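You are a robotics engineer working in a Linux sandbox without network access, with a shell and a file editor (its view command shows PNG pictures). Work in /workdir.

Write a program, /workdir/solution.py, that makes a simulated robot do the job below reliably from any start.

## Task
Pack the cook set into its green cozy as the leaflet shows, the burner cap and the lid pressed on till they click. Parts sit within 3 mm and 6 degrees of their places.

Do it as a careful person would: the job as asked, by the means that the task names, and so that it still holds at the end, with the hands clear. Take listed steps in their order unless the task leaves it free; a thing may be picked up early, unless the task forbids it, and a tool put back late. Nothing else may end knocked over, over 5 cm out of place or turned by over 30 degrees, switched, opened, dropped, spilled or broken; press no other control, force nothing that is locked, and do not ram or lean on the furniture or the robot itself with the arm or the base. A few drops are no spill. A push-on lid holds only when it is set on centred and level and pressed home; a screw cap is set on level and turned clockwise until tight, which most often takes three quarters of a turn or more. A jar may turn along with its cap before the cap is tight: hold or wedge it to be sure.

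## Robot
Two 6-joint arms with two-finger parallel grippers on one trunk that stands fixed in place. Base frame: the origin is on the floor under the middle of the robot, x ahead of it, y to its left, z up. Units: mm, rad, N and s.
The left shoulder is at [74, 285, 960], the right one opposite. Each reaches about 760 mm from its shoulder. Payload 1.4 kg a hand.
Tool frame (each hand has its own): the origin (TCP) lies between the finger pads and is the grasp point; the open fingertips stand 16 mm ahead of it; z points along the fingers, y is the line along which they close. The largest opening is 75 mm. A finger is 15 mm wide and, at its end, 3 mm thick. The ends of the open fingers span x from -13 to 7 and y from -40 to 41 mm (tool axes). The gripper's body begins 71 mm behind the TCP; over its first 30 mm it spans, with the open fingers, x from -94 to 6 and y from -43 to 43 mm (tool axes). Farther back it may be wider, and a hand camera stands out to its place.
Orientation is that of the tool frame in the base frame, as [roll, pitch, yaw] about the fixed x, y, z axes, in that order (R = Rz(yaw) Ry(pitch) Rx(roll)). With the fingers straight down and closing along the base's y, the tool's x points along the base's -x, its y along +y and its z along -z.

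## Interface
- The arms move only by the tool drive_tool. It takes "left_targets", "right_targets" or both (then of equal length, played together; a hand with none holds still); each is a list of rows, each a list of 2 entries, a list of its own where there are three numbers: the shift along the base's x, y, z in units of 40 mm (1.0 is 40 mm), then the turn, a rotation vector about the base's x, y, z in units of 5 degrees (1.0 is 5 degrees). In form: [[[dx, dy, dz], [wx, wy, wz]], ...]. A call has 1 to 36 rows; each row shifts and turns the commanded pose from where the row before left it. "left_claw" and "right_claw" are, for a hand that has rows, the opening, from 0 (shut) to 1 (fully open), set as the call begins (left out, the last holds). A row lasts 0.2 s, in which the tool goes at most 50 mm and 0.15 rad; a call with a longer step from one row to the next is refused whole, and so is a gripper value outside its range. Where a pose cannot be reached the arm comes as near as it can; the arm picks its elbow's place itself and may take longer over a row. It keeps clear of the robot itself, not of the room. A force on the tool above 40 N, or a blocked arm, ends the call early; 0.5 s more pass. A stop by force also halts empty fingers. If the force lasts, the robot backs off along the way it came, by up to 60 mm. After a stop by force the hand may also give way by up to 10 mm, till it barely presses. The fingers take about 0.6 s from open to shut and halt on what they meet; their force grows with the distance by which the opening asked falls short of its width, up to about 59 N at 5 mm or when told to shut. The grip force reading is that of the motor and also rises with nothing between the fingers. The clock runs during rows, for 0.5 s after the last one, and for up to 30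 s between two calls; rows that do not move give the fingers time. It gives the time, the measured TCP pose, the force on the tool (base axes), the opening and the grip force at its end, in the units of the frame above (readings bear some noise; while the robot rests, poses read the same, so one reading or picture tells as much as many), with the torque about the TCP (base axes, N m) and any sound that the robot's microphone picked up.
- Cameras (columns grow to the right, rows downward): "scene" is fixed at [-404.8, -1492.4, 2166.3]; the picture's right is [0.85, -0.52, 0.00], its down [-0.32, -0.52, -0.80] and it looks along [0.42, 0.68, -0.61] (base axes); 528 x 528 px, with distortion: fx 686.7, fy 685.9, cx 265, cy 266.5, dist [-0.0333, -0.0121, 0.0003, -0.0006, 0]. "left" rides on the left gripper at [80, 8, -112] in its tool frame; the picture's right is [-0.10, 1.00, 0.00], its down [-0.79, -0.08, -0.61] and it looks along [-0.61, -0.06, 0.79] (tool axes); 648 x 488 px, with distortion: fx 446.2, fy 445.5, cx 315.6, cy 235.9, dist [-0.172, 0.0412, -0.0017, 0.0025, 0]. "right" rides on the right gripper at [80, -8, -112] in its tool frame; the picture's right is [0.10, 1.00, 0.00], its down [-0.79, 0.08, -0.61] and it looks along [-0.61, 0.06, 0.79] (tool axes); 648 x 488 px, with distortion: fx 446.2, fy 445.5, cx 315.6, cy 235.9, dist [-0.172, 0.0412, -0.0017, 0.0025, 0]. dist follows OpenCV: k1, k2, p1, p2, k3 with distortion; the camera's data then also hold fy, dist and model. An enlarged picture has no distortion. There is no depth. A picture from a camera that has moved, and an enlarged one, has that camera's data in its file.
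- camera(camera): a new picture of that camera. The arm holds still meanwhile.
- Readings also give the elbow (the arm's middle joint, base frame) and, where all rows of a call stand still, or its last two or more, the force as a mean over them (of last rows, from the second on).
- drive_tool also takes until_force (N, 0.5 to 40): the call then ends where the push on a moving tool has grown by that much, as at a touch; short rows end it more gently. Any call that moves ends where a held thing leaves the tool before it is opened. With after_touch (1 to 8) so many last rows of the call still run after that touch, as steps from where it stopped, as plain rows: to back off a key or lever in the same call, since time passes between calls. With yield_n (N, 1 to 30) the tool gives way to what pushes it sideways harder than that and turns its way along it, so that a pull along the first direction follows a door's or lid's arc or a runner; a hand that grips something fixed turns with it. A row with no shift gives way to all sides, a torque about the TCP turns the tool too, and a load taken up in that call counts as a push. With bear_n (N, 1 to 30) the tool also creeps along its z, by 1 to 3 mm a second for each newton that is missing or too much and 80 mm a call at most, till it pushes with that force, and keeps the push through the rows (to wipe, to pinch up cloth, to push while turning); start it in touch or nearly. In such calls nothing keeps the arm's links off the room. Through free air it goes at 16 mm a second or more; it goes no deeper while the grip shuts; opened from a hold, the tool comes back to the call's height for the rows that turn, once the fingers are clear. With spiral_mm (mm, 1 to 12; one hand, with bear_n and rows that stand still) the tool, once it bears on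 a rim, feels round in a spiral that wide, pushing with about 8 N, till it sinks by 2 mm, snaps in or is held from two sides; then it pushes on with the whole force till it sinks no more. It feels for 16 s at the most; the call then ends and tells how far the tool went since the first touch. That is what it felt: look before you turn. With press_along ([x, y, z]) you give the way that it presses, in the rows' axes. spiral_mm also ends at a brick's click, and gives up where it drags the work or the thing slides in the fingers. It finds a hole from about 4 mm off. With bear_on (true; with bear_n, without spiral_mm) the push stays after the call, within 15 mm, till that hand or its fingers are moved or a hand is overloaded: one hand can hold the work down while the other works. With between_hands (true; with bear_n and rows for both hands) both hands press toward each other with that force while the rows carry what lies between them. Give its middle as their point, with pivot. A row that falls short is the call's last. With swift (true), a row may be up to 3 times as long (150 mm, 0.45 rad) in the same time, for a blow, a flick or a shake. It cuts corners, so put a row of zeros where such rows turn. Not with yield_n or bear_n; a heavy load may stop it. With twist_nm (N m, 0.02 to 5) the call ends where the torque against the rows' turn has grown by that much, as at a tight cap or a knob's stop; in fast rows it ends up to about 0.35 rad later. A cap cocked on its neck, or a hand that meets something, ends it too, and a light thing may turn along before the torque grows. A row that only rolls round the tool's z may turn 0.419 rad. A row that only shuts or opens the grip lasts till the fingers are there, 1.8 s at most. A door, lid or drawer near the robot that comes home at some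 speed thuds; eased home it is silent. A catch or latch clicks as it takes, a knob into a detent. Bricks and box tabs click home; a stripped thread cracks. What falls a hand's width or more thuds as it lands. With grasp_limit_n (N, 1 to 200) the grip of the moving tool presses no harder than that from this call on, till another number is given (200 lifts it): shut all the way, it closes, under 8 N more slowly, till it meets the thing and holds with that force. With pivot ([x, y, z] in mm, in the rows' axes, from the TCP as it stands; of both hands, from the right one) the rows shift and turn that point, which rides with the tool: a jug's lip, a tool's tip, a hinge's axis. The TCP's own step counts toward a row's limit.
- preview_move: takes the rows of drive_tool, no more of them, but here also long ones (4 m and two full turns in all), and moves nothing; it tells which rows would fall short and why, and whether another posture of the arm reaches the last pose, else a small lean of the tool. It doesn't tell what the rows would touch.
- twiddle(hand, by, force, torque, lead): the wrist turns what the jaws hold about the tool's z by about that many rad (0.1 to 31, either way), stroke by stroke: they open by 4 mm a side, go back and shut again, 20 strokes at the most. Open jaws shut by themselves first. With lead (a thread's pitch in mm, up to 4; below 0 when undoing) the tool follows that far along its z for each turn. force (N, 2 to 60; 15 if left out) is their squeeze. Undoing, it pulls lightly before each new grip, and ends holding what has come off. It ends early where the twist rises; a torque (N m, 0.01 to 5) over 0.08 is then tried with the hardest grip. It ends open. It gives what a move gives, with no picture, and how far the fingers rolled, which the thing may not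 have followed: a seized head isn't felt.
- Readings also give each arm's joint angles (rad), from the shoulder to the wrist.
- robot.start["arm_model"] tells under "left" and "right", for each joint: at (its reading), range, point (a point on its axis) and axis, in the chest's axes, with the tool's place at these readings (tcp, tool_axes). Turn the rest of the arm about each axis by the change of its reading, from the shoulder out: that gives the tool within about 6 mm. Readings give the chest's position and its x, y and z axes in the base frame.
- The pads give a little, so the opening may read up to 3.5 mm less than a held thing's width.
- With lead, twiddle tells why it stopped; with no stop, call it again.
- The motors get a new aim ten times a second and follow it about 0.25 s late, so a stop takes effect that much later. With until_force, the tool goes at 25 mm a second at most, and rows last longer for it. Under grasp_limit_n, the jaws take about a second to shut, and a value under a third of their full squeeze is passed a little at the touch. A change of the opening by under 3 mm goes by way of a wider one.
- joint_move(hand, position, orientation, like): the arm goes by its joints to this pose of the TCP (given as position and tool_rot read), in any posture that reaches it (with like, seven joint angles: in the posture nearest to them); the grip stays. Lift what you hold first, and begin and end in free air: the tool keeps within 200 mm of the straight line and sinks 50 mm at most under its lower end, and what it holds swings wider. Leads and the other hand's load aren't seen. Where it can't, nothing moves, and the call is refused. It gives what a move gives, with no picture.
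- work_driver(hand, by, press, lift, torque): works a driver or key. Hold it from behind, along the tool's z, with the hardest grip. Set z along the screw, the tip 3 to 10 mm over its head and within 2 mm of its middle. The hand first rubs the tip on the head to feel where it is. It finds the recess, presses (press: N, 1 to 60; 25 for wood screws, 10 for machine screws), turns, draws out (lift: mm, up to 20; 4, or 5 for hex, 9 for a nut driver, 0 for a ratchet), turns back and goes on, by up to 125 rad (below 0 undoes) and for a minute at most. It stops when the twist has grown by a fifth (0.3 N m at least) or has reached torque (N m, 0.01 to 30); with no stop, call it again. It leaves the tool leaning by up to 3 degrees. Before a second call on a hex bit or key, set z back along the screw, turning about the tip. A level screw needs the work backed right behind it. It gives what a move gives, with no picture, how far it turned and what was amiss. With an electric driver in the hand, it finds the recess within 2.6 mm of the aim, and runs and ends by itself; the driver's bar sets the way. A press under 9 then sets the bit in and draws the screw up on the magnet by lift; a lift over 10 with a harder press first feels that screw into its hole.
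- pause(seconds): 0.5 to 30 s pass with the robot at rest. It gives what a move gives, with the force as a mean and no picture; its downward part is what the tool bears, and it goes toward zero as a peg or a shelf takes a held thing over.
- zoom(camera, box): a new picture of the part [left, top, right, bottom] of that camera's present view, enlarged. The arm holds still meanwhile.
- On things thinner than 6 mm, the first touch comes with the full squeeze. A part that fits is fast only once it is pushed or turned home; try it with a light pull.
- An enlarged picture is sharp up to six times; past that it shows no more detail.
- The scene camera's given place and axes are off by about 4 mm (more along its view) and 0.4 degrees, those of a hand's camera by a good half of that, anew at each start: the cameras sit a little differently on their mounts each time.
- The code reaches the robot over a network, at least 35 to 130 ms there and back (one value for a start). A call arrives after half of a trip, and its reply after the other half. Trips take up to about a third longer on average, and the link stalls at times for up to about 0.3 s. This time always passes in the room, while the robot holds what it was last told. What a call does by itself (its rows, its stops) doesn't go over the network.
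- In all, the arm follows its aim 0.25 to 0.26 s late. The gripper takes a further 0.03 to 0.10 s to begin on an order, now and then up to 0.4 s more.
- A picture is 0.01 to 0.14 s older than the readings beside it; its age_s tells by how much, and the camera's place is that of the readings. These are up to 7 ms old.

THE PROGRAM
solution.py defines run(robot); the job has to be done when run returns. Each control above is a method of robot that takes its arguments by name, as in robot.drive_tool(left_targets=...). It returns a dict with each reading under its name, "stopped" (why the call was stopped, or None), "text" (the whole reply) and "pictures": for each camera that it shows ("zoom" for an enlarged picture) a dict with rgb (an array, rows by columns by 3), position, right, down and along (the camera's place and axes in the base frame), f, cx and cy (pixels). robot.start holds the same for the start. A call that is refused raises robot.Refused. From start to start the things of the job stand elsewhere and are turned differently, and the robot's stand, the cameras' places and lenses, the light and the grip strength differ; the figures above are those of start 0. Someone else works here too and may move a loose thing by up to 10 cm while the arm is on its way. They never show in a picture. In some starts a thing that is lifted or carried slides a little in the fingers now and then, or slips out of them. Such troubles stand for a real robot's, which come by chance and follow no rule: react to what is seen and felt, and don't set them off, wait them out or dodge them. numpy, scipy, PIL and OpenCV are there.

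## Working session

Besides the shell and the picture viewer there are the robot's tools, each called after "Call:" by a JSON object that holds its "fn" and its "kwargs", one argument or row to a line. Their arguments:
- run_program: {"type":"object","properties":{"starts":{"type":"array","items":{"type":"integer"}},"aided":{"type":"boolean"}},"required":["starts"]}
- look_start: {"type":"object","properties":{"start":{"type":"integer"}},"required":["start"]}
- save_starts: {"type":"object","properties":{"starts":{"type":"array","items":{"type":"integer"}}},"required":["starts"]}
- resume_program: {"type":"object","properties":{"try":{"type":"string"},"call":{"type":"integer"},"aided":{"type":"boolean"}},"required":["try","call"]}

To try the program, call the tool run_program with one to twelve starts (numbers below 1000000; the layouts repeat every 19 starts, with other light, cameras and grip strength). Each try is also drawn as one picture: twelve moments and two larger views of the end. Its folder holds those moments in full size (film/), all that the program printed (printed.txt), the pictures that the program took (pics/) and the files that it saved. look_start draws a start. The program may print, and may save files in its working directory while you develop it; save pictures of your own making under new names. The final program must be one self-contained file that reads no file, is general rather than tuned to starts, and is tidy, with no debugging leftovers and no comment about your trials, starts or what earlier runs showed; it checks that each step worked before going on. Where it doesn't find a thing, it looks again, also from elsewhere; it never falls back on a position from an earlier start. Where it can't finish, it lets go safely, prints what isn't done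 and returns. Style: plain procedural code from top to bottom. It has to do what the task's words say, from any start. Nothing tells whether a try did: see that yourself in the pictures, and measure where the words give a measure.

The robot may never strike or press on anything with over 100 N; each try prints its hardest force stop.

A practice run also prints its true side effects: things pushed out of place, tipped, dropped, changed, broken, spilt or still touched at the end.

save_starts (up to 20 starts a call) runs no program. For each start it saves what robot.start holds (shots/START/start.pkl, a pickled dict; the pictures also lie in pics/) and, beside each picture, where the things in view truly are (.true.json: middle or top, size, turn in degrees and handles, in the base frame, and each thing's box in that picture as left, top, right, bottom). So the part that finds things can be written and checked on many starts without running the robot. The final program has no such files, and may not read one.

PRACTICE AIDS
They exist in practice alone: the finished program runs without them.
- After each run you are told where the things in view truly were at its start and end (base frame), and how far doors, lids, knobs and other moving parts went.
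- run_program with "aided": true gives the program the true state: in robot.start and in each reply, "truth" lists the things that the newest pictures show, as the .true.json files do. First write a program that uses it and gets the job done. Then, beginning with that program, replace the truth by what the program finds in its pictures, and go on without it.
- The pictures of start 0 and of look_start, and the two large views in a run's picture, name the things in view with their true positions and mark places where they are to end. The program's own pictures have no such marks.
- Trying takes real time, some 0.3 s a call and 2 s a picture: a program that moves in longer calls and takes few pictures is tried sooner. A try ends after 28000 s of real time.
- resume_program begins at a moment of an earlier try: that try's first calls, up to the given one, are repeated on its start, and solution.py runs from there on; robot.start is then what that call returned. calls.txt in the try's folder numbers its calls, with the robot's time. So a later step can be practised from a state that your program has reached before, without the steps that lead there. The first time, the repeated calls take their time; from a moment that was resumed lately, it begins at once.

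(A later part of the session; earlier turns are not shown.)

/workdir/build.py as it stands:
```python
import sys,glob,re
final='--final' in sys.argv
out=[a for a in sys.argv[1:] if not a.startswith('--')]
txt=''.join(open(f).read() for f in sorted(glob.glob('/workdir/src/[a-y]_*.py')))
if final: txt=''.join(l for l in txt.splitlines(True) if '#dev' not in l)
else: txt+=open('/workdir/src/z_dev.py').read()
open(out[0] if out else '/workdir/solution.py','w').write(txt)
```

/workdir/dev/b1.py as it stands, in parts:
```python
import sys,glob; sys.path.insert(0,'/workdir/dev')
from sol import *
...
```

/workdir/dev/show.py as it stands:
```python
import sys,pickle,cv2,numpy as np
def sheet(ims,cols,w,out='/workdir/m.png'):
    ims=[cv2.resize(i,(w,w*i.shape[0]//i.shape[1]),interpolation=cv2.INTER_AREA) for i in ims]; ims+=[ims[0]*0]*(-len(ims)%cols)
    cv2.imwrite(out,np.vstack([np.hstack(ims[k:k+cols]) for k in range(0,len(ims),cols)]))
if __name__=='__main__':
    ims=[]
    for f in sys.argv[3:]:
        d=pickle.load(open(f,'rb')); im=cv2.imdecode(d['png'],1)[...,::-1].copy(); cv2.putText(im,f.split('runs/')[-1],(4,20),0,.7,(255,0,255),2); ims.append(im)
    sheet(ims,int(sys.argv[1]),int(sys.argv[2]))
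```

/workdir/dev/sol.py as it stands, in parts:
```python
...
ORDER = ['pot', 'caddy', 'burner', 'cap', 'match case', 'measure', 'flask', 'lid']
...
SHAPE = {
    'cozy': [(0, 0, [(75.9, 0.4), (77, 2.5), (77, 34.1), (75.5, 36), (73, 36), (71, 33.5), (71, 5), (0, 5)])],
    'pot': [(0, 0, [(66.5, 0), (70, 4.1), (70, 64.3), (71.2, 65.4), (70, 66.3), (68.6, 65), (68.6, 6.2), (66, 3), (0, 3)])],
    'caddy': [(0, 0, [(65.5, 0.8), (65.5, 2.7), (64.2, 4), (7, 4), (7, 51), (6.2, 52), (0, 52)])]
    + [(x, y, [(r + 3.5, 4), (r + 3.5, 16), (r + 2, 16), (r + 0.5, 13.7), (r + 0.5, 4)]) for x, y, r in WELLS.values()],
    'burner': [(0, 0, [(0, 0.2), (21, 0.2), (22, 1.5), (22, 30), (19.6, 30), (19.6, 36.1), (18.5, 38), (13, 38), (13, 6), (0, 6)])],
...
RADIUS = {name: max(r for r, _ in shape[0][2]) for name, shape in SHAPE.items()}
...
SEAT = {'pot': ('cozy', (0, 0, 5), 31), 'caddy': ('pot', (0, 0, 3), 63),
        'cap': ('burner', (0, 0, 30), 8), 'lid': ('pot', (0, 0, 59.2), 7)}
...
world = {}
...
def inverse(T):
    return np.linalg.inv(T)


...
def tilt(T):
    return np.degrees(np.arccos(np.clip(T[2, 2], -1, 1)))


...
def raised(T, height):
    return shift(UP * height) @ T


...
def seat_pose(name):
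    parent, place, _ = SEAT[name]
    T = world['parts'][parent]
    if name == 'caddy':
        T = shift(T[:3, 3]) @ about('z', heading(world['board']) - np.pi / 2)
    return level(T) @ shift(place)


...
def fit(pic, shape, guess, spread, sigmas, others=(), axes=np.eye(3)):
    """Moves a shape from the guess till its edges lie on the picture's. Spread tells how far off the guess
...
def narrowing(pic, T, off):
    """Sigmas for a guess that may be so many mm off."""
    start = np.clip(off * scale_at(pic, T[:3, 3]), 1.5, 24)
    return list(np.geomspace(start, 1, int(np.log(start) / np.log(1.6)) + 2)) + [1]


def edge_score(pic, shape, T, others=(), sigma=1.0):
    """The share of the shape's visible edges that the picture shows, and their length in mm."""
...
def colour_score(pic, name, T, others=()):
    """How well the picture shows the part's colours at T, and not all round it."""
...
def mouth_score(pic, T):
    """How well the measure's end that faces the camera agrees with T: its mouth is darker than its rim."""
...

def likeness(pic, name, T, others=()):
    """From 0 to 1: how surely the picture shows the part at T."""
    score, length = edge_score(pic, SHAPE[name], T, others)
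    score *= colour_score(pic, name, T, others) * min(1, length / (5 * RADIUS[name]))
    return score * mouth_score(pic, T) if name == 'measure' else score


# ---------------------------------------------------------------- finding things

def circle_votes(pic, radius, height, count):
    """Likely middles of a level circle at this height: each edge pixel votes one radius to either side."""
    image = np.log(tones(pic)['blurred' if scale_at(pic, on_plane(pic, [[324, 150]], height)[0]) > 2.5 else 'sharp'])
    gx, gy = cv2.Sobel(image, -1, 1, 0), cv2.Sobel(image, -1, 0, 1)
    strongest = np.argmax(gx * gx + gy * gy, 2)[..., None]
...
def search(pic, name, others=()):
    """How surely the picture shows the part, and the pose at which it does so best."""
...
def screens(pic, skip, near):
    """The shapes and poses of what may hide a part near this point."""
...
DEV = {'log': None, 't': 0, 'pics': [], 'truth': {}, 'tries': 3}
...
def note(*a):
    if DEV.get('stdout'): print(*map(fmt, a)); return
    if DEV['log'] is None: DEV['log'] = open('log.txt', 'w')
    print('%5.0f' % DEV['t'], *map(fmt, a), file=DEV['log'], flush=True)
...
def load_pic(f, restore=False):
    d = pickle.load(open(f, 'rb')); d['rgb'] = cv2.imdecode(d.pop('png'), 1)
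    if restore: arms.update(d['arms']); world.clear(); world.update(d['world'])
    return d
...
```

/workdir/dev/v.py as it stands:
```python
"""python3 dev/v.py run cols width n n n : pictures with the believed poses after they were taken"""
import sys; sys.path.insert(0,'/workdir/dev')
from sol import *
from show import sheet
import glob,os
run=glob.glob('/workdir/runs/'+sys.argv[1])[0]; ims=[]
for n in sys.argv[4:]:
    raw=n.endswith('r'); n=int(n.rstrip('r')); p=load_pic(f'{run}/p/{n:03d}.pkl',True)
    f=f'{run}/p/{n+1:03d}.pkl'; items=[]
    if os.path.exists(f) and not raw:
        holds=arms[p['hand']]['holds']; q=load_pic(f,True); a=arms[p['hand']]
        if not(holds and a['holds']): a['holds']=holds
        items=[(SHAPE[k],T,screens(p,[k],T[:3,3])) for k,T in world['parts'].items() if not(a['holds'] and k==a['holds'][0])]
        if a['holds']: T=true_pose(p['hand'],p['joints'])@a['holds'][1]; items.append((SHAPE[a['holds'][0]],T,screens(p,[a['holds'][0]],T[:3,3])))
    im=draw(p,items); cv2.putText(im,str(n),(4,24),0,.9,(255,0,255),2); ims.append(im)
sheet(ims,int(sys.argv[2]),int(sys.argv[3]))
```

```bash
cd /workdir && python3 build.py dev/sol.py && grep -v "held\|settle" runs/020_start15/log.txt | tail -50; python3 dev/v.py 020_start15 2 1300 74r 75r 66r 67r
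```

```text
  350   grip width 42.70 off [-0.3 -0.2 -0.3]
  351   heading 0.00 0.48
  360   steer 54 0.81 h 73.28 miss [-3.2 -5.3 -2.3] 0.90 TRUE [-2.0 -3.0 71.0] t2
  364   steer 55 0.84 h 73.28 miss [-1.1 -1.5 -0.3] 0.18 TRUE [0.0 1.0 73.0] t1
  369   steer 56 0.80 h 18 miss [0.9 2.6 1.2] 0.16 TRUE [1.0 3.0 19.0] t1
  372   steer 57 0.78 h 18 miss [-1.5 -1.3 -3.4] 0.39 TRUE [-1.0 -1.0 15.0] t1
  375   steer 58 0.81 h 18 miss [0.8 1.3 2.4] 0.30 TRUE [1.0 1.0 20.0] t1
  382     lag [1.8 2.0 2.6]
  387     lag [-1.0 -1.1 -3.7]
  390   entered True TRUE [1.0 0.0 6.0] t1
  393     lag [1.5 1.5 3.2]
  396     lag [1.1 1.0 0.9]
  410 inspect right 59 0.78 TRUE pot-cozy [1.0 0.0] est [0.0 0.0]
  410 seated? burner 60 0.69 miss [-0.8 0.2 -0.1] 0.17 yaw -160.2 TRUE [0.4 1.0 0.0] t0
  415 confirm cap right 61 0.90 [-8.5 -2.8 -2.3] tilt 0.7/0 
  415 PLAN cap right True g1 lean 25 cost 5.8 (pick 3.7 put 2.1)
  423   approach 63 0.70 moved [0.7 0.4 0.8] [0.5 0.6 0.4]
  427   approach 64 0.54 moved [0.1 -0.8 0.8] [0.1 -0.1 5.0]
  432     lag [-1.3 0.5 0.0]
  434   grip width 43.60 off [-0.9 0.9 0.9]
  435   heading 0.00 1.80
  444   steer 66 0.87 h 43.09 miss [-3.4 -3.1 -2.8] 0.29 TRUE [-4.0 -4.0 41.2] t1
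  447   steer 67 0.86 h 43.09 miss [-1.5 -0.4 -0.2] 0.25 TRUE [-2.0 -1.0 44.2] t1
  452   steer 68 0.85 h 14 miss [1.1 0.8 1.1] 0.19 TRUE [0.0 0.0 16.2] t1
  455   steer 69 0.86 h 14 miss [2.0 -0.4 2.9] 0.40 TRUE [2.0 -1.0 18.2] t1
  459   steer 70 0.86 h 14 miss [1.3 2.7 2.1] 0.23 TRUE [1.0 2.0 17.2] t1
  462   steer 71 0.86 h 14 miss [-1.9 -1.2 -1.7] 0.31 TRUE [-2.0 -2.0 13.2] t2
  465   steer 72 0.86 h 14 miss [2.4 -1.4 1.9] 0.57 TRUE [2.0 -3.0 17.2] t1
  468   steer 73 0.86 h 14 miss [-2.0 0.6 -1.6] 0.46 TRUE [-3.0 0.0 14.2] t2
  474     lag [1.8 1.2 1.3]
  474   entered True TRUE [1.0 0.0 2.2] t1
  478   press 6 [-0.1 0.7 -1.9] [0.4 0.0 0.2]
  482 REPLY right None {'heard': 'snap'}
  482   press 11 [0.6 -0.2 -3.7] [0.2 0.4 0.2]
  494 inspect right 74 0.83 TRUE pot-cozy [1.0 0.0] est [0.0 0.0]
  494 seated? cap 75 0.22 miss [0.4 -0.9 -0.9] 0.23 yaw 167.0 TRUE [0.0 0.0 0.2] t0
  499 confirm cap right 76 0.12 [-6.3 -0.5 -1.5] tilt 44.8/0 
  517 confirm cap left 78 0.05 [47.7 -78.8 -36.1] tilt 31.8/0 
  547 confirm cap right 83 0.00 [70.6 -31.7 -26.7] tilt 106.6/0 
  551 confirm cap right 84 0.27 [-255.2 53.1 -34.3] tilt 89.8/0 
  557 confirm cap right 85 0.11 [51.6 -24.7 -39.8] tilt 51.7/0 
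  588 confirm cap left 90 0.03 [49.7 -69.2 -34.1] tilt 33.5/0 
  591 confirm cap left 91 0.00 no truth 
  595 confirm cap left 92 0.10 [190.4 34.3 -57.3] tilt 0.8/0 
  683 confirm cap right 105 0.13 [-6.6 1.0 0.0] tilt 0.4/0 
  692 confirm cap left 106 0.05 [28.9 -33.7 -32.0] tilt 14.3/0 
  696 confirm cap left 107 0.13 [16.2 -27.0 -20.0] tilt 28.0/0 
  781 confirm cap left 120 0.00 [3.1 -10.2 -7.5] tilt 29.8/0 
  786 confirm cap left 121 0.09 [-213.0 237.3 -42.9] tilt 17.4/0 
  794 confirm cap right 122 0.00 no truth 
```

View /workdir/m.png

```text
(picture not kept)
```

```bash
cd /workdir && awk '$1>=340 && $1<=490' runs/020_start15/log.txt | cut -c1-150; echo; awk '$1>=395 && $1<=500' runs/020_start12/log.txt | cut -c1-150
```

```text
  341   approach 51 0.74 moved [0.9 1.2 1.0] [-0.1 -0.1 -0.3]
  345   settle [1.8 0.7 1.2] droop [0.8 0.3 -1.5 -1.1 0.8 -0.5]
  345   approach 52 0.67 moved [0.1 -1.0 0.6] [-0.1 -0.2 0.0]
  348     lag [0.2 0.3 -0.3]
  350   grip width 42.70 off [-0.3 -0.2 -0.3]
  351   held 53 0.60 0.60 moved [1.1 -0.2 -0.8] [0.1 0.1 -0.0]
  351   heading 0.00 0.48
  360   settle [2.0 2.6 3.7] droop [1.7 0.3 -9.8 -2.4 -2.6 -2.3]
  360   held 54 0.59 0.59 moved [0.3 -0.0 -0.3] [-0.0 0.1 0.0]
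  360   steer 54 0.81 h 73.28 miss [-3.2 -5.3 -2.3] 0.90 TRUE [-2.0 -3.0 71.0] t2
  364   settle [1.6 0.4 0.2] droop [1.5 3.3 -15.6 0.4 -2.1 -1.9]
  364   held 55 0.59 0.59 moved [0.0 0.0 -0.1] [-0.1 -0.1 0.0]
  364   steer 55 0.84 h 73.28 miss [-1.1 -1.5 -0.3] 0.18 TRUE [0.0 1.0 73.0] t1
  369   settle [0.2 -0.3 -1.3] droop [1.3 4.9 -16.8 1.1 -2.0 -2.4]
  369   held 56 0.55 0.55 moved [0.1 -0.1 -0.0] [0.1 0.1 -0.0]
  369   steer 56 0.80 h 18 miss [0.9 2.6 1.2] 0.16 TRUE [1.0 3.0 19.0] t1
  372   settle [1.3 0.9 3.2] droop [1.1 2.3 -20.9 2.1 -2.6 0.5]
  372   held 57 0.51 0.51 moved [0.1 0.0 -0.1] [-0.0 0.0 0.0]
  372   steer 57 0.78 h 18 miss [-1.5 -1.3 -3.4] 0.39 TRUE [-1.0 -1.0 15.0] t1
  375   settle [-1.3 -0.6 -2.4] droop [1.3 2.9 -18.6 1.2 -2.2 0.6]
  375   held 58 0.56 0.56 moved [-0.1 -0.0 0.2] [-0.0 -0.0 0.0]
  375   steer 58 0.81 h 18 miss [0.8 1.3 2.4] 0.30 TRUE [1.0 1.0 20.0] t1
  382     lag [1.8 2.0 2.6]
  387     lag [-1.0 -1.1 -3.7]
  390   entered True TRUE [1.0 0.0 6.0] t1
  393     lag [1.5 1.5 3.2]
  396     lag [1.1 1.0 0.9]
  410 inspect right 59 0.78 TRUE pot-cozy [1.0 0.0] est [0.0 0.0]
  410 seated? burner 60 0.69 miss [-0.8 0.2 -0.1] 0.17 yaw -160.2 TRUE [0.4 1.0 0.0] t0
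  415 confirm cap right 61 0.90 [-8.5 -2.8 -2.3] tilt 0.7/0 
  415 PLAN cap right True g1 lean 25 cost 5.8 (pick 3.7 put 2.1)
  423   approach 63 0.70 moved [0.7 0.4 0.8] [0.5 0.6 0.4]
  427   settle [-0.2 0.3 -0.1] droop [0.4 -1.2 2.6 -2.8 0.4 0.4]
  427   approach 64 0.54 moved [0.1 -0.8 0.8] [0.1 -0.1 5.0]
  432     lag [-1.3 0.5 0.0]
  434   grip width 43.60 off [-0.9 0.9 0.9]
  435   held 65 0.88 0.88 moved [1.0 -0.1 -0.9] [0.0 -0.2 -0.0]
  435   heading 0.00 1.80
  444   settle [3.0 2.1 3.3] droop [0.7 8.3 -24.2 9.8 0.6 -1.5]
  444   held 66 0.71 0.71 moved [-0.1 -0.0 0.3] [0.0 -0.1 -0.0]
  444   steer 66 0.87 h 43.09 miss [-3.4 -3.1 -2.8] 0.29 TRUE [-4.0 -4.0 41.2] t1
  447   settle [1.5 0.5 0.2] droop [-0.1 13.3 -34.0 15.6 -1.0 -1.7]
  447   held 67 0.63 0.63 moved [-0.1 0.0 0.2] [-0.0 -0.1 0.0]
  447   steer 67 0.86 h 43.09 miss [-1.5 -0.4 -0.2] 0.25 TRUE [-2.0 -1.0 44.2] t1
  452   settle [-0.5 -0.2 -0.6] droop [-0.3 12.2 -31.1 13.6 -2.1 -1.7]
  452   held 68 0.61 0.61 moved [0.1 -0.1 -0.3] [0.0 -0.2 -0.0]
  452   steer 68 0.85 h 14 miss [1.1 0.8 1.1] 0.19 TRUE [0.0 0.0 16.2] t1
  455   settle [-1.0 -0.7 -2.8] droop [-0.6 12.6 -27.6 11.5 -2.6 -0.5]
  455   held 69 0.71 0.71 moved [-0.1 -0.0 0.2] [0.1 -0.1 -0.0]
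  455   steer 69 0.86 h 14 miss [2.0 -0.4 2.9] 0.40 TRUE [2.0 -1.0 18.2] t1
  459   settle [-2.0 -1.8 -2.4] droop [-0.8 5.3 -7.0 1.1 -2.0 -1.2]
  459   held 70 0.73 0.73 moved [0.1 -0.0 -0.1] [0.0 -0.0 -0.0]
  459   steer 70 0.86 h 14 miss [1.3 2.7 2.1] 0.23 TRUE [1.0 2.0 17.2] t1
  462   settle [1.8 1.7 1.6] droop [-0.8 9.4 -18.8 4.1 -3.6 -0.7]
  462   held 71 0.61 0.61 moved [-0.1 -0.0 0.2] [0.0 -0.0 -0.0]
  462   steer 71 0.86 h 14 miss [-1.9 -1.2 -1.7] 0.31 TRUE [-2.0 -2.0 13.2] t2
  465   settle [-1.1 -0.6 -2.2] droop [-0.6 11.3 -19.6 6.2 -3.5 -1.7]
  465   held 72 0.62 0.62 moved [-0.0 0.0 -0.0] [0.0 -0.1 -0.0]
  465   steer 72 0.86 h 14 miss [2.4 -1.4 1.9] 0.57 TRUE [2.0 -3.0 17.2] t1
  468   settle [1.2 0.4 2.0] droop [-0.6 11.0 -21.9 7.1 -2.9 -2.2]
  468   held 73 0.58 0.58 moved [0.1 -0.1 0.0] [-0.2 -0.4 0.1]
  468   steer 73 0.86 h 14 miss [-2.0 0.6 -1.6] 0.46 TRUE [-3.0 0.0 14.2] t2
  474     lag [1.8 1.2 1.3]
  474   entered True TRUE [1.0 0.0 2.2] t1
  478   press 6 [-0.1 0.7 -1.9] [0.4 0.0 0.2]
  482 REPLY right None {'heard': 'snap'}
  482   press 11 [0.6 -0.2 -3.7] [0.2 0.4 0.2]

  399 confirm cap right 57 0.86 [-4.0 2.2 -1.2] tilt 0.4/0 
  399 PLAN cap right True g1 lean 30 cost 6.4 (pick 4.3 put 2.1)
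  408   approach 59 0.82 moved [-0.1 1.0 -0.5] [-0.4 0.0 -0.4]
  411   settle [0.8 0.3 0.3] droop [0.3 0.1 -0.5 -0.4 -0.4 -2.5]
  411   approach 60 0.00 moved [-5.9 -6.5 5.0] [1.2 3.3 -0.2]
  418 confirm cap right 61 0.86 [-4.7 4.5 -1.7] tilt 0.9/0 
  418 moved? lid 0.44 [94.5 -396.8 -7.3] tilt 0.4/5
  425 confirm lid right 63 0.09 [9.9 -531.6 0.4] tilt 15.4/5 
  425 PLAN cap right False g1 lean 0 cost 10.2 (pick 2.3 put 0.4)
  430   approach 64 0.88 moved [0.5 -1.3 1.0] [0.4 -0.2 3.4]
  434   settle [1.2 -0.4 -0.2] droop [-0.3 3.1 -5.8 2.5 -0.9 -4.2]
  434   approach 65 0.89 moved [0.5 -0.8 0.9] [-0.9 -0.3 -3.0]
  437     lag [-1.7 1.2 -1.7]
  440   grip width 43.80 off [-0.6 -0.6 -0.4]
  441   held 66 0.85 0.85 moved [-0.2 0.2 0.1] [-0.0 -0.2 -0.0]
  441   heading 10.00 0.34
  447   held 67 0.82 0.82 moved [0.0 0.0 -0.1] [-0.1 -0.2 -0.0]
  450   settle [1.4 -1.1 1.3] droop [-2.2 1.6 -5.7 3.5 -1.2 -5.3]
  467 confirm cap right 68 0.88 [-4.3 1.3 0.7] tilt 0.1/0 
  467 PLAN cap left True g1 lean 0 cost 2.6 (pick 1.0 put 1.7)
  480 inspect left 70 0.79 TRUE pot-cozy [1.0 0.0] est [0.0 0.0]
  486   approach 71 0.85 moved [-0.2 -4.1 2.1] [-0.5 0.8 -4.6]
  489   settle [0.9 -1.6 1.6] droop [0.2 -0.7 -1.8 0.3 -0.1 -0.2]
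  489   approach 72 0.83 moved [0.0 0.5 0.2] [0.4 -0.1 -3.1]
  493     lag [-0.0 1.3 -1.7]
  495   grip width 43.80 off [-1.0 0.5 -1.2]
  496   held 73 0.81 0.81 moved [-0.3 0.3 -0.9] [-0.1 -0.2 -0.0]
  496   heading 0.00 1.72
```

```bash
cd /workdir && ls; ls runs/020_start15; tail -30 runs/020_start15/calls.txt | cut -c1-200; ls dev
```

```text
__pycache__
build.py
dev
exp.py
lib0.py
m.png
m2.png
m_scene0.png
m_scene1.png
mont.py
pics
runs
shots
solution.py
src
start0
tab.py
tab2.py
calls.txt
film
film.png
log.txt
p
pics
printed.txt
solution.py
345 736.0 s drive_tool
346 736.1 s camera
347 738.5 s drive_tool
348 739.3 s drive_tool
349 739.4 s camera
350 743.6 s drive_tool
351 744.4 s drive_tool
352 744.4 s camera
353 750.3 s drive_tool
354 751.0 s drive_tool
355 751.1 s camera
356 758.9 s drive_tool
357 760.9 s drive_tool
358 761.7 s drive_tool
359 761.8 s camera
360 764.1 s drive_tool
361 764.9 s drive_tool
362 765.0 s camera
363 780.0 s drive_tool
364 780.8 s drive_tool
365 780.9 s zoom
366 784.8 s drive_tool
367 785.6 s drive_tool
368 785.6 s zoom
369 789.2 s drive_tool
370 793.4 s drive_tool
371 794.2 s drive_tool
372 794.2 s zoom
373 798.7 s drive_tool
374 799.7 s drive_tool
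D.pkl
M.pkl
__pycache__
b1.py
b2.py
b3.py
b4.py
c1.py
c2.py
c3.py
col.py
f1.py
f2.py
f3.py
f4.py
f5.py
fg.py
g1.py
g2.py
j1.py
j2.py
j3.py
j4.py
j5.py
k0.py
layouts.py
m.png
p1.py
p2.py
plot.py
rz.py
s1.py
s2.py
s3.py
s4.py
show.py
sol.py
t.py
v.py
v0.py
```

```bash
cd /workdir && python3 dev/v.py 020_start12 2 800 59 60r 60 65
```

```text
(no output)
```

View /workdir/m.png

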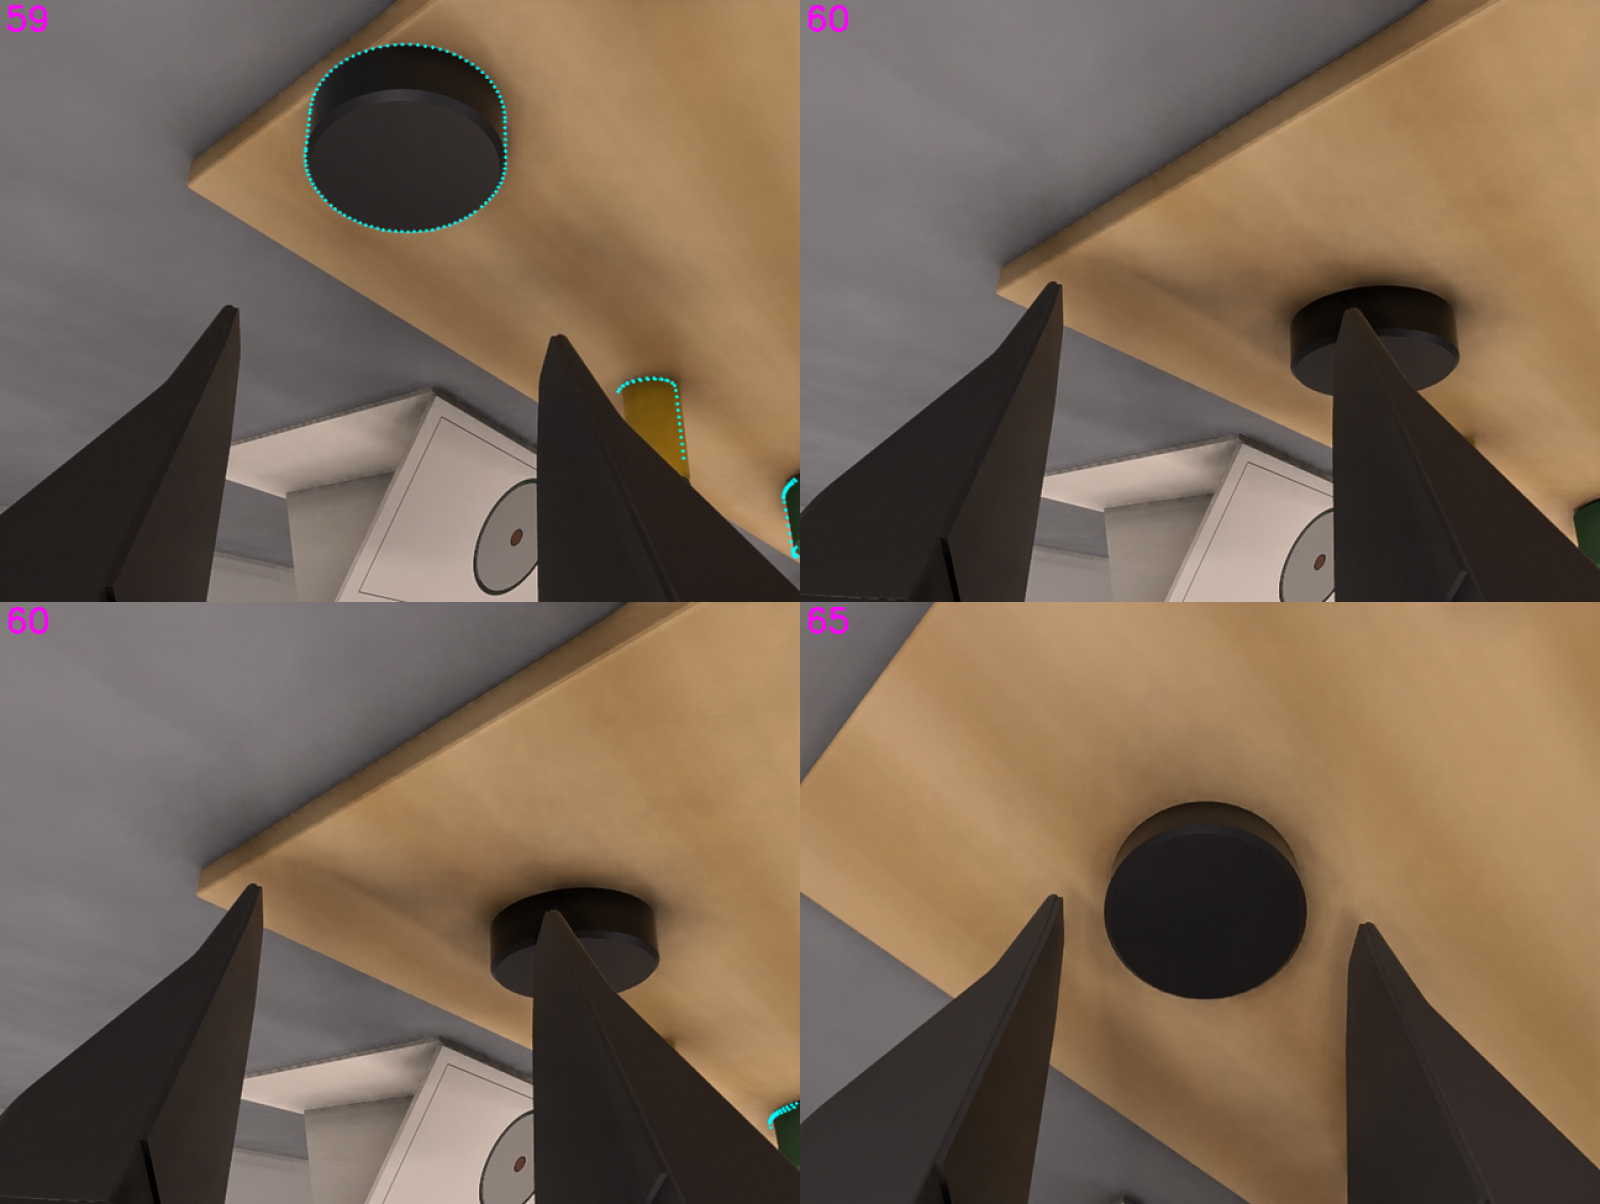

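```bash
cd /workdir && python3 - <<'EOF'
import re
def sub(f, a, b, n=1):
    s = open(f).read()
    assert s.count(a) >= 1, (f, a)
    if n == 1: assert s.count(a) == 1, (f, a, s.count(a))
    open(f, 'w').write(s.replace(a, b))
sub('src/e_fit.py', '''def likeness(pic, name, T, others=()):
    """From 0 to 1: how surely the picture shows the part at T."""
    score, length = edge_score(pic, SHAPE[name], T, others)
    score *= colour_score(pic, name, T, others) * min(1, length / (5 * RADIUS[name]))
    return score * mouth_score(pic, T) if name == 'measure' else score
''', '''def likeness(pic, name, T, others=()):
    """From 0 to 1: how surely the picture shows the part at T."""
    score, length = edge_score(pic, SHAPE[name], T, others)
    score *= colour_score(pic, name, T, others) * min(1, length / (5 * RADIUS[name]))
    return score * mouth_score(pic, T) if name == 'measure' else score


def presence(pic, name, T, others=()):
    """Likeness for a part in the hand or in the pot, where shade and reflections leave little of its colours."""
    score, length = edge_score(pic, SHAPE[name], T, others)
    note('    presence', score, length / RADIUS[name], colour_score(pic, name, T, others)) if DEV.get('presence') else None  #dev
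    return score * (0.6 + 0.4 * colour_score(pic, name, T, others)) * min(1, length / (4 * RADIUS[name]))
''')
EOF
python3 build.py dev/sol.py
cat > dev/q1.py <<'EOF'
"""presence of parts in their seats, before and after they were put in"""
import sys; sys.path.insert(0,'/workdir/dev')
from sol import *
DEV['stdout']=1
def check(run,n,names):
    p=load_pic(f'/workdir/runs/{run}/p/{n:03d}.pkl',True); parts=world['parts']
    if os.path.exists(f'/workdir/runs/{run}/p/{n+1:03d}.pkl'): load_pic(f'/workdir/runs/{run}/p/{n+1:03d}.pkl',True); parts=world['parts']
    for name in names:
        if SEAT[name][0] not in world['packed']: continue
        seat=seat_pose(name); hiding=screens(p,[name],seat[:3,3])
        fits=[fit(p,SHAPE[name],raised(seat,up),(1,1,2,3,3,4),narrowing(p,seat,1.5),hiding) for up in (0,5,12)]
        s,T=max([(presence(p,name,T,hiding),T) for T in fits],key=lambda i:i[0]); m=inverse(seat)@T
        note(run,n,name,'packed' if name in world['packed'] else 'absent',s,*edge_score(p,SHAPE[name],T,hiding),colour_score(p,name,T,hiding),m[:3,3],tilt(m))
import os,re
for run in sys.argv[1:]:
    for l in open(f'/workdir/runs/{run}/log.txt'):
        m=re.search(r'inspect \w+ (\d+)|seated\? [a-z ]+ (\d+)',l)
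        if m: check(run,int(m[1] or m[2]),ORDER)
EOF
OMP_NUM_THREADS=1 python3 dev/q1.py 020_start15 020_start12
```

```text
020_start15 26 pot absent 0.20 0.32 1606.69 0.03 [-2.2 1.3 7.2] 1.35
020_start15 33 pot packed 0.77 0.82 1633.94 0.84 [-0.3 0.1 -0.1] 0.47
020_start15 33 caddy absent 0.21 0.35 1904.06 0.00 [-2.9 -4.2 10.6] 2.78
020_start15 33 lid absent 0.29 0.49 575.30 0.00 [2.7 3.9 4.6] 7.18
020_start15 34 pot packed 0.76 0.82 1627.64 0.84 [-0.2 0.1 -0.2] 0.43
020_start15 34 caddy absent 0.19 0.32 1900.10 0.00 [-3.1 -4.3 10.3] 2.14
020_start15 34 lid absent 0.27 0.47 273.62 0.00 [0.4 0.9 -2.7] 0.63
020_start15 38 pot packed 0.84 0.85 1619.12 0.95 [0.2 0.1 -0.2] 0.09
020_start15 38 caddy absent 0.20 0.33 1953.40 0.00 [2.3 -1.3 11.3] 2.06
020_start15 38 lid absent 0.39 0.65 543.33 0.00 [-1.0 0.8 -1.9] 2.49
020_start15 47 pot packed 0.66 0.84 1313.33 0.45 [0.4 0.4 -0.7] 0.16
020_start15 47 caddy packed 0.84 0.84 1919.14 1.00 [-0.5 1.3 0.4] 0.37
020_start15 47 burner absent 0.30 0.49 537.61 0.01 [6.1 -7.1 3.0] 9.58
020_start15 47 match case absent 0.28 0.46 247.74 0.00 [1.7 -1.8 11.0] 3.10
020_start15 47 measure absent 0.28 0.47 214.94 0.00 [0.7 -1.7 -3.0] 3.34
020_start15 47 flask absent 0.25 0.42 282.91 0.00 [1.2 -2.1 1.6] 5.86
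020_start15 47 lid absent 0.40 0.58 505.82 0.24 [0.2 -0.3 -5.7] 6.01
020_start15 48 pot packed 0.67 0.86 1312.73 0.44 [0.3 0.4 -0.6] 0.10
020_start15 48 caddy packed 0.85 0.85 1923.25 1.00 [-0.6 1.3 0.3] 0.26
020_start15 48 burner absent 0.27 0.46 521.45 0.00 [4.5 -5.4 -1.6] 11.46
020_start15 48 match case absent 0.24 0.40 239.52 0.00 [1.9 -2.0 9.1] 5.09
020_start15 48 measure absent 0.30 0.50 210.04 0.00 [1.0 -3.7 -4.4] 9.34
020_start15 48 flask absent 0.24 0.39 298.11 0.00 [1.9 -4.4 -3.7] 9.75
020_start15 48 lid absent 0.33 0.44 512.15 0.37 [-2.4 3.8 4.9] 7.31
020_start15 59 pot packed 0.66 0.82 1297.13 0.51 [0.4 0.3 -0.5] 0.22
020_start15 59 caddy packed 0.85 0.85 1618.76 0.98 [-0.7 1.9 0.4] 0.44
020_start15 59 burner packed 0.82 0.88 465.09 0.84 [-0.5 0.1 0.1] 0.10
020_start15 59 cap absent 0.33 0.52 159.20 0.07 [0.3 0.4 5.5] 3.40
020_start15 59 match case absent 0.27 0.45 254.00 0.00 [-0.4 0.8 3.2] 2.52
020_start15 59 measure absent 0.30 0.50 249.55 0.00 [0.7 -2.7 11.3] 3.25
020_start15 59 flask absent 0.24 0.40 293.80 0.00 [0.5 -1.2 5.0] 1.43
020_start15 59 lid absent 0.41 0.57 375.63 0.27 [-1.4 1.0 -2.3] 1.44
020_start15 60 pot packed 0.63 0.82 358.75 0.42 [-1.1 -1.7 1.9] 0.41
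020_start15 60 caddy packed 0.85 0.86 977.59 0.96 [-0.9 2.0 0.1] 0.16
020_start15 60 burner packed 0.78 0.84 468.64 0.83 [-0.8 0.2 -0.1] 0.18
020_start15 60 cap absent 0.33 0.55 109.64 0.00 [1.1 -0.9 -4.6] 10.91
020_start15 60 match case absent 0.17 0.29 185.67 0.00 [3.8 -8.1 3.2] 17.31
020_start15 60 measure absent 0.22 0.37 87.99 0.00 [4.2 -6.9 -0.0] 17.90
020_start15 60 flask absent 0.19 0.31 145.22 0.00 [0.6 -2.3 9.1] 4.65
020_start15 60 lid absent 0.23 0.32 281.40 0.33 [1.6 1.2 4.9] 4.60
020_start15 74 pot packed 0.69 0.84 1297.59 0.55 [0.5 0.4 -0.6] 0.25
020_start15 74 caddy packed 0.84 0.85 1628.57 0.98 [-0.8 2.0 0.4] 0.48
020_start15 74 burner packed 0.35 0.51 497.76 0.24 [3.7 -3.3 12.1] 5.72
020_start15 74 cap packed 0.66 0.84 158.76 0.47 [0.0 -0.6 -0.6] 0.45
020_start15 74 match case absent 0.28 0.46 250.81 0.00 [-0.2 0.1 2.6] 3.31
020_start15 74 measure absent 0.29 0.49 234.92 0.00 [0.8 -2.3 8.8] 5.30
020_start15 74 flask absent 0.23 0.39 270.25 0.00 [1.7 -2.3 -0.8] 4.61
020_start15 74 lid absent 0.47 0.64 275.18 0.40 [-0.9 3.7 -9.5] 3.55
020_start15 75 pot packed 0.66 0.80 607.25 0.56 [0.6 -3.6 2.6] 0.36
020_start15 75 caddy packed 0.82 0.84 897.35 0.94 [1.7 3.1 1.3] 0.19
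020_start15 75 burner packed 0.25 0.38 536.54 0.12 [3.1 1.2 16.4] 3.23
020_start15 75 cap absent 0.59 0.84 140.93 0.26 [-2.7 -1.6 0.1] 0.39
020_start15 75 match case absent 0.18 0.31 132.75 0.00 [9.7 -7.5 5.4] 21.64
020_start15 75 measure absent 0.22 0.37 105.77 0.00 [3.5 5.7 17.5] 12.09
020_start15 75 flask absent 0.20 0.34 184.64 0.00 [1.1 3.5 7.4] 8.62
020_start15 75 lid absent 0.23 0.29 279.73 0.54 [2.8 1.9 3.4] 6.21
020_start12 27 pot absent 0.22 0.35 1519.07 0.04 [-4.8 3.3 11.1] 2.07
020_start12 34 pot packed 0.77 0.82 1611.41 0.86 [-0.5 -0.1 0.2] 0.48
020_start12 34 caddy absent 0.20 0.33 1972.74 0.00 [-2.2 -2.7 12.4] 1.58
020_start12 34 lid absent 0.40 0.66 455.97 0.00 [0.5 1.9 -3.0] 2.13
020_start12 35 pot packed 0.78 0.82 1607.36 0.87 [-0.4 -0.1 0.3] 0.50
020_start12 35 caddy absent 0.19 0.31 1989.19 0.00 [-1.9 -2.9 12.4] 2.18
020_start12 35 lid absent 0.39 0.65 499.48 0.00 [0.4 1.1 -3.0] 3.58
020_start12 44 pot packed 0.56 0.82 1354.12 0.20 [-0.1 -0.5 -0.5] 0.56
020_start12 44 caddy packed 0.78 0.78 1982.95 0.98 [0.8 1.5 0.2] 0.52
020_start12 44 burner absent 0.24 0.41 529.16 0.00 [-2.0 -7.0 19.9] 3.91
020_start12 44 match case absent 0.31 0.51 272.62 0.00 [-4.1 -2.4 16.6] 0.52
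020_start12 44 measure absent 0.23 0.38 226.01 0.00 [-1.3 -1.1 0.3] 4.53
020_start12 44 flask absent 0.23 0.38 282.23 0.00 [-2.1 -3.5 0.1] 2.95
020_start12 44 lid absent 0.42 0.64 350.76 0.14 [0.3 0.8 -2.6] 0.43
020_start12 45 pot packed 0.56 0.83 1363.21 0.19 [-0.0 -0.5 -0.6] 0.57
020_start12 45 caddy packed 0.79 0.80 1988.77 0.98 [0.8 1.6 0.1] 0.49
020_start12 45 burner absent 0.24 0.39 529.99 0.00 [-0.8 -4.0 9.8] 3.20
020_start12 45 match case absent 0.28 0.47 271.64 0.00 [-4.3 -3.2 17.5] 0.80
020_start12 45 measure absent 0.23 0.38 216.55 0.00 [-2.7 -1.7 -1.0] 7.72
020_start12 45 flask absent 0.23 0.39 285.48 0.00 [-3.3 -5.2 -0.1] 4.65
020_start12 45 lid absent 0.41 0.63 306.02 0.14 [0.5 1.8 -4.0] 0.55
020_start12 48 pot packed 0.64 0.82 1353.94 0.45 [-0.0 -0.1 -0.1] 0.14
020_start12 48 caddy packed 0.83 0.83 1838.28 0.99 [0.5 1.3 1.0] 0.15
020_start12 48 burner absent 0.30 0.50 518.45 0.00 [7.6 -7.0 3.6] 11.26
020_start12 48 match case absent 0.25 0.41 253.95 0.00 [3.2 -1.9 11.2] 6.25
020_start12 48 measure absent 0.32 0.53 239.40 0.00 [1.2 -4.3 17.1] 7.06
020_start12 48 flask absent 0.26 0.43 291.78 0.00 [0.6 -0.2 3.6] 1.37
020_start12 48 lid absent 0.41 0.60 532.88 0.23 [0.2 -0.2 -3.6] 4.81
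020_start12 55 pot packed 0.69 0.82 1358.02 0.62 [-0.2 -0.2 0.3] 0.12
020_start12 55 caddy packed 0.85 0.85 1589.30 0.99 [0.6 1.3 1.2] 0.07
020_start12 55 burner packed 0.82 0.87 451.77 0.87 [0.5 0.2 0.4] 0.27
020_start12 55 cap absent 0.37 0.58 152.71 0.08 [0.3 0.0 3.9] 10.89
020_start12 55 match case absent 0.26 0.43 237.85 0.00 [0.2 -0.7 0.8] 2.32
020_start12 55 measure absent 0.29 0.49 237.87 0.00 [0.3 -3.5 14.7] 7.61
020_start12 55 flask absent 0.26 0.43 279.73 0.00 [1.8 -2.3 0.9] 3.18
020_start12 55 lid absent 0.43 0.62 538.46 0.27 [0.1 -0.2 -2.9] 4.41
020_start12 56 pot packed 0.63 0.79 393.75 0.49 [-0.9 -2.2 2.6] 0.54
020_start12 56 caddy packed 0.84 0.85 926.82 0.99 [0.3 1.4 0.8] 0.17
020_start12 56 burner packed 0.80 0.84 460.10 0.86 [0.2 0.2 0.3] 0.16
020_start12 56 cap absent 0.31 0.51 154.64 0.01 [-0.2 -0.5 -2.8] 13.19
020_start12 56 match case absent 0.16 0.27 183.31 0.00 [7.9 -6.2 5.4] 16.72
020_start12 56 measure absent 0.23 0.38 129.39 0.00 [-2.0 2.5 16.8] 5.96
020_start12 56 flask absent 0.21 0.36 156.87 0.00 [2.5 -3.6 10.7] 8.98
020_start12 56 lid absent 0.21 0.32 262.98 0.30 [3.2 -0.8 6.6] 4.98
020_start12 70 pot packed 0.56 0.80 1343.66 0.25 [0.1 -0.4 -0.7] 0.47
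020_start12 70 caddy packed 0.79 0.80 1691.76 0.98 [0.8 1.7 0.0] 0.48
020_start12 70 burner packed 0.80 0.84 510.06 0.87 [0.6 0.5 -0.8] 0.81
020_start12 70 cap absent 0.37 0.62 165.00 0.00 [-1.5 2.1 7.1] 5.10
020_start12 70 match case absent 0.28 0.47 271.81 0.00 [-4.2 -2.4 16.6] 0.52
020_start12 70 measure absent 0.28 0.47 244.40 0.00 [-3.9 -2.7 -2.3] 10.26
020_start12 70 flask absent 0.21 0.35 272.99 0.00 [-0.6 -1.2 -1.7] 1.56
020_start12 70 lid absent 0.34 0.57 260.77 0.16 [0.8 2.8 -5.1] 0.72
020_start12 76 pot packed 0.59 0.81 1393.67 0.31 [-0.2 -0.3 -0.3] 0.53
020_start12 76 caddy packed 0.77 0.78 1719.42 0.96 [0.4 1.3 0.3] 0.53
020_start12 76 burner packed 0.75 0.88 89.05 0.63 [-1.0 -1.1 0.3] 0.93
020_start12 76 cap packed 0.69 0.81 147.62 0.62 [0.8 -0.1 -1.1] 0.66
020_start12 76 match case absent 0.29 0.48 271.25 0.00 [-4.7 -3.7 18.9] 1.50
020_start12 76 measure absent 0.23 0.38 228.92 0.00 [-3.3 -1.3 1.3] 6.52
020_start12 76 flask absent 0.23 0.38 272.91 0.00 [-1.4 -3.0 -0.0] 2.63
020_start12 76 lid absent 0.39 0.54 511.37 0.29 [0.5 1.4 -2.1] 1.75
020_start12 77 pot packed 0.61 0.85 565.25 0.30 [-0.4 -0.2 -0.5] 0.61
020_start12 77 caddy packed 0.77 0.78 1396.79 0.97 [0.3 1.4 0.4] 0.55
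020_start12 77 burner packed 0.72 0.86 97.46 0.58 [-0.5 -0.2 2.3] 2.24
020_start12 77 cap packed 0.51 0.79 140.45 0.13 [0.9 -0.3 -1.3] 0.09
020_start12 77 match case absent 0.28 0.46 153.19 0.00 [-2.6 -2.1 13.2] 4.58
020_start12 77 measure absent 0.22 0.36 111.64 0.00 [-0.4 0.1 8.5] 1.43
020_start12 77 flask absent 0.31 0.50 131.72 0.06 [-2.6 -4.3 10.7] 10.14
020_start12 77 lid absent 0.32 0.50 256.28 0.33 [0.4 2.4 -8.1] 4.51
```

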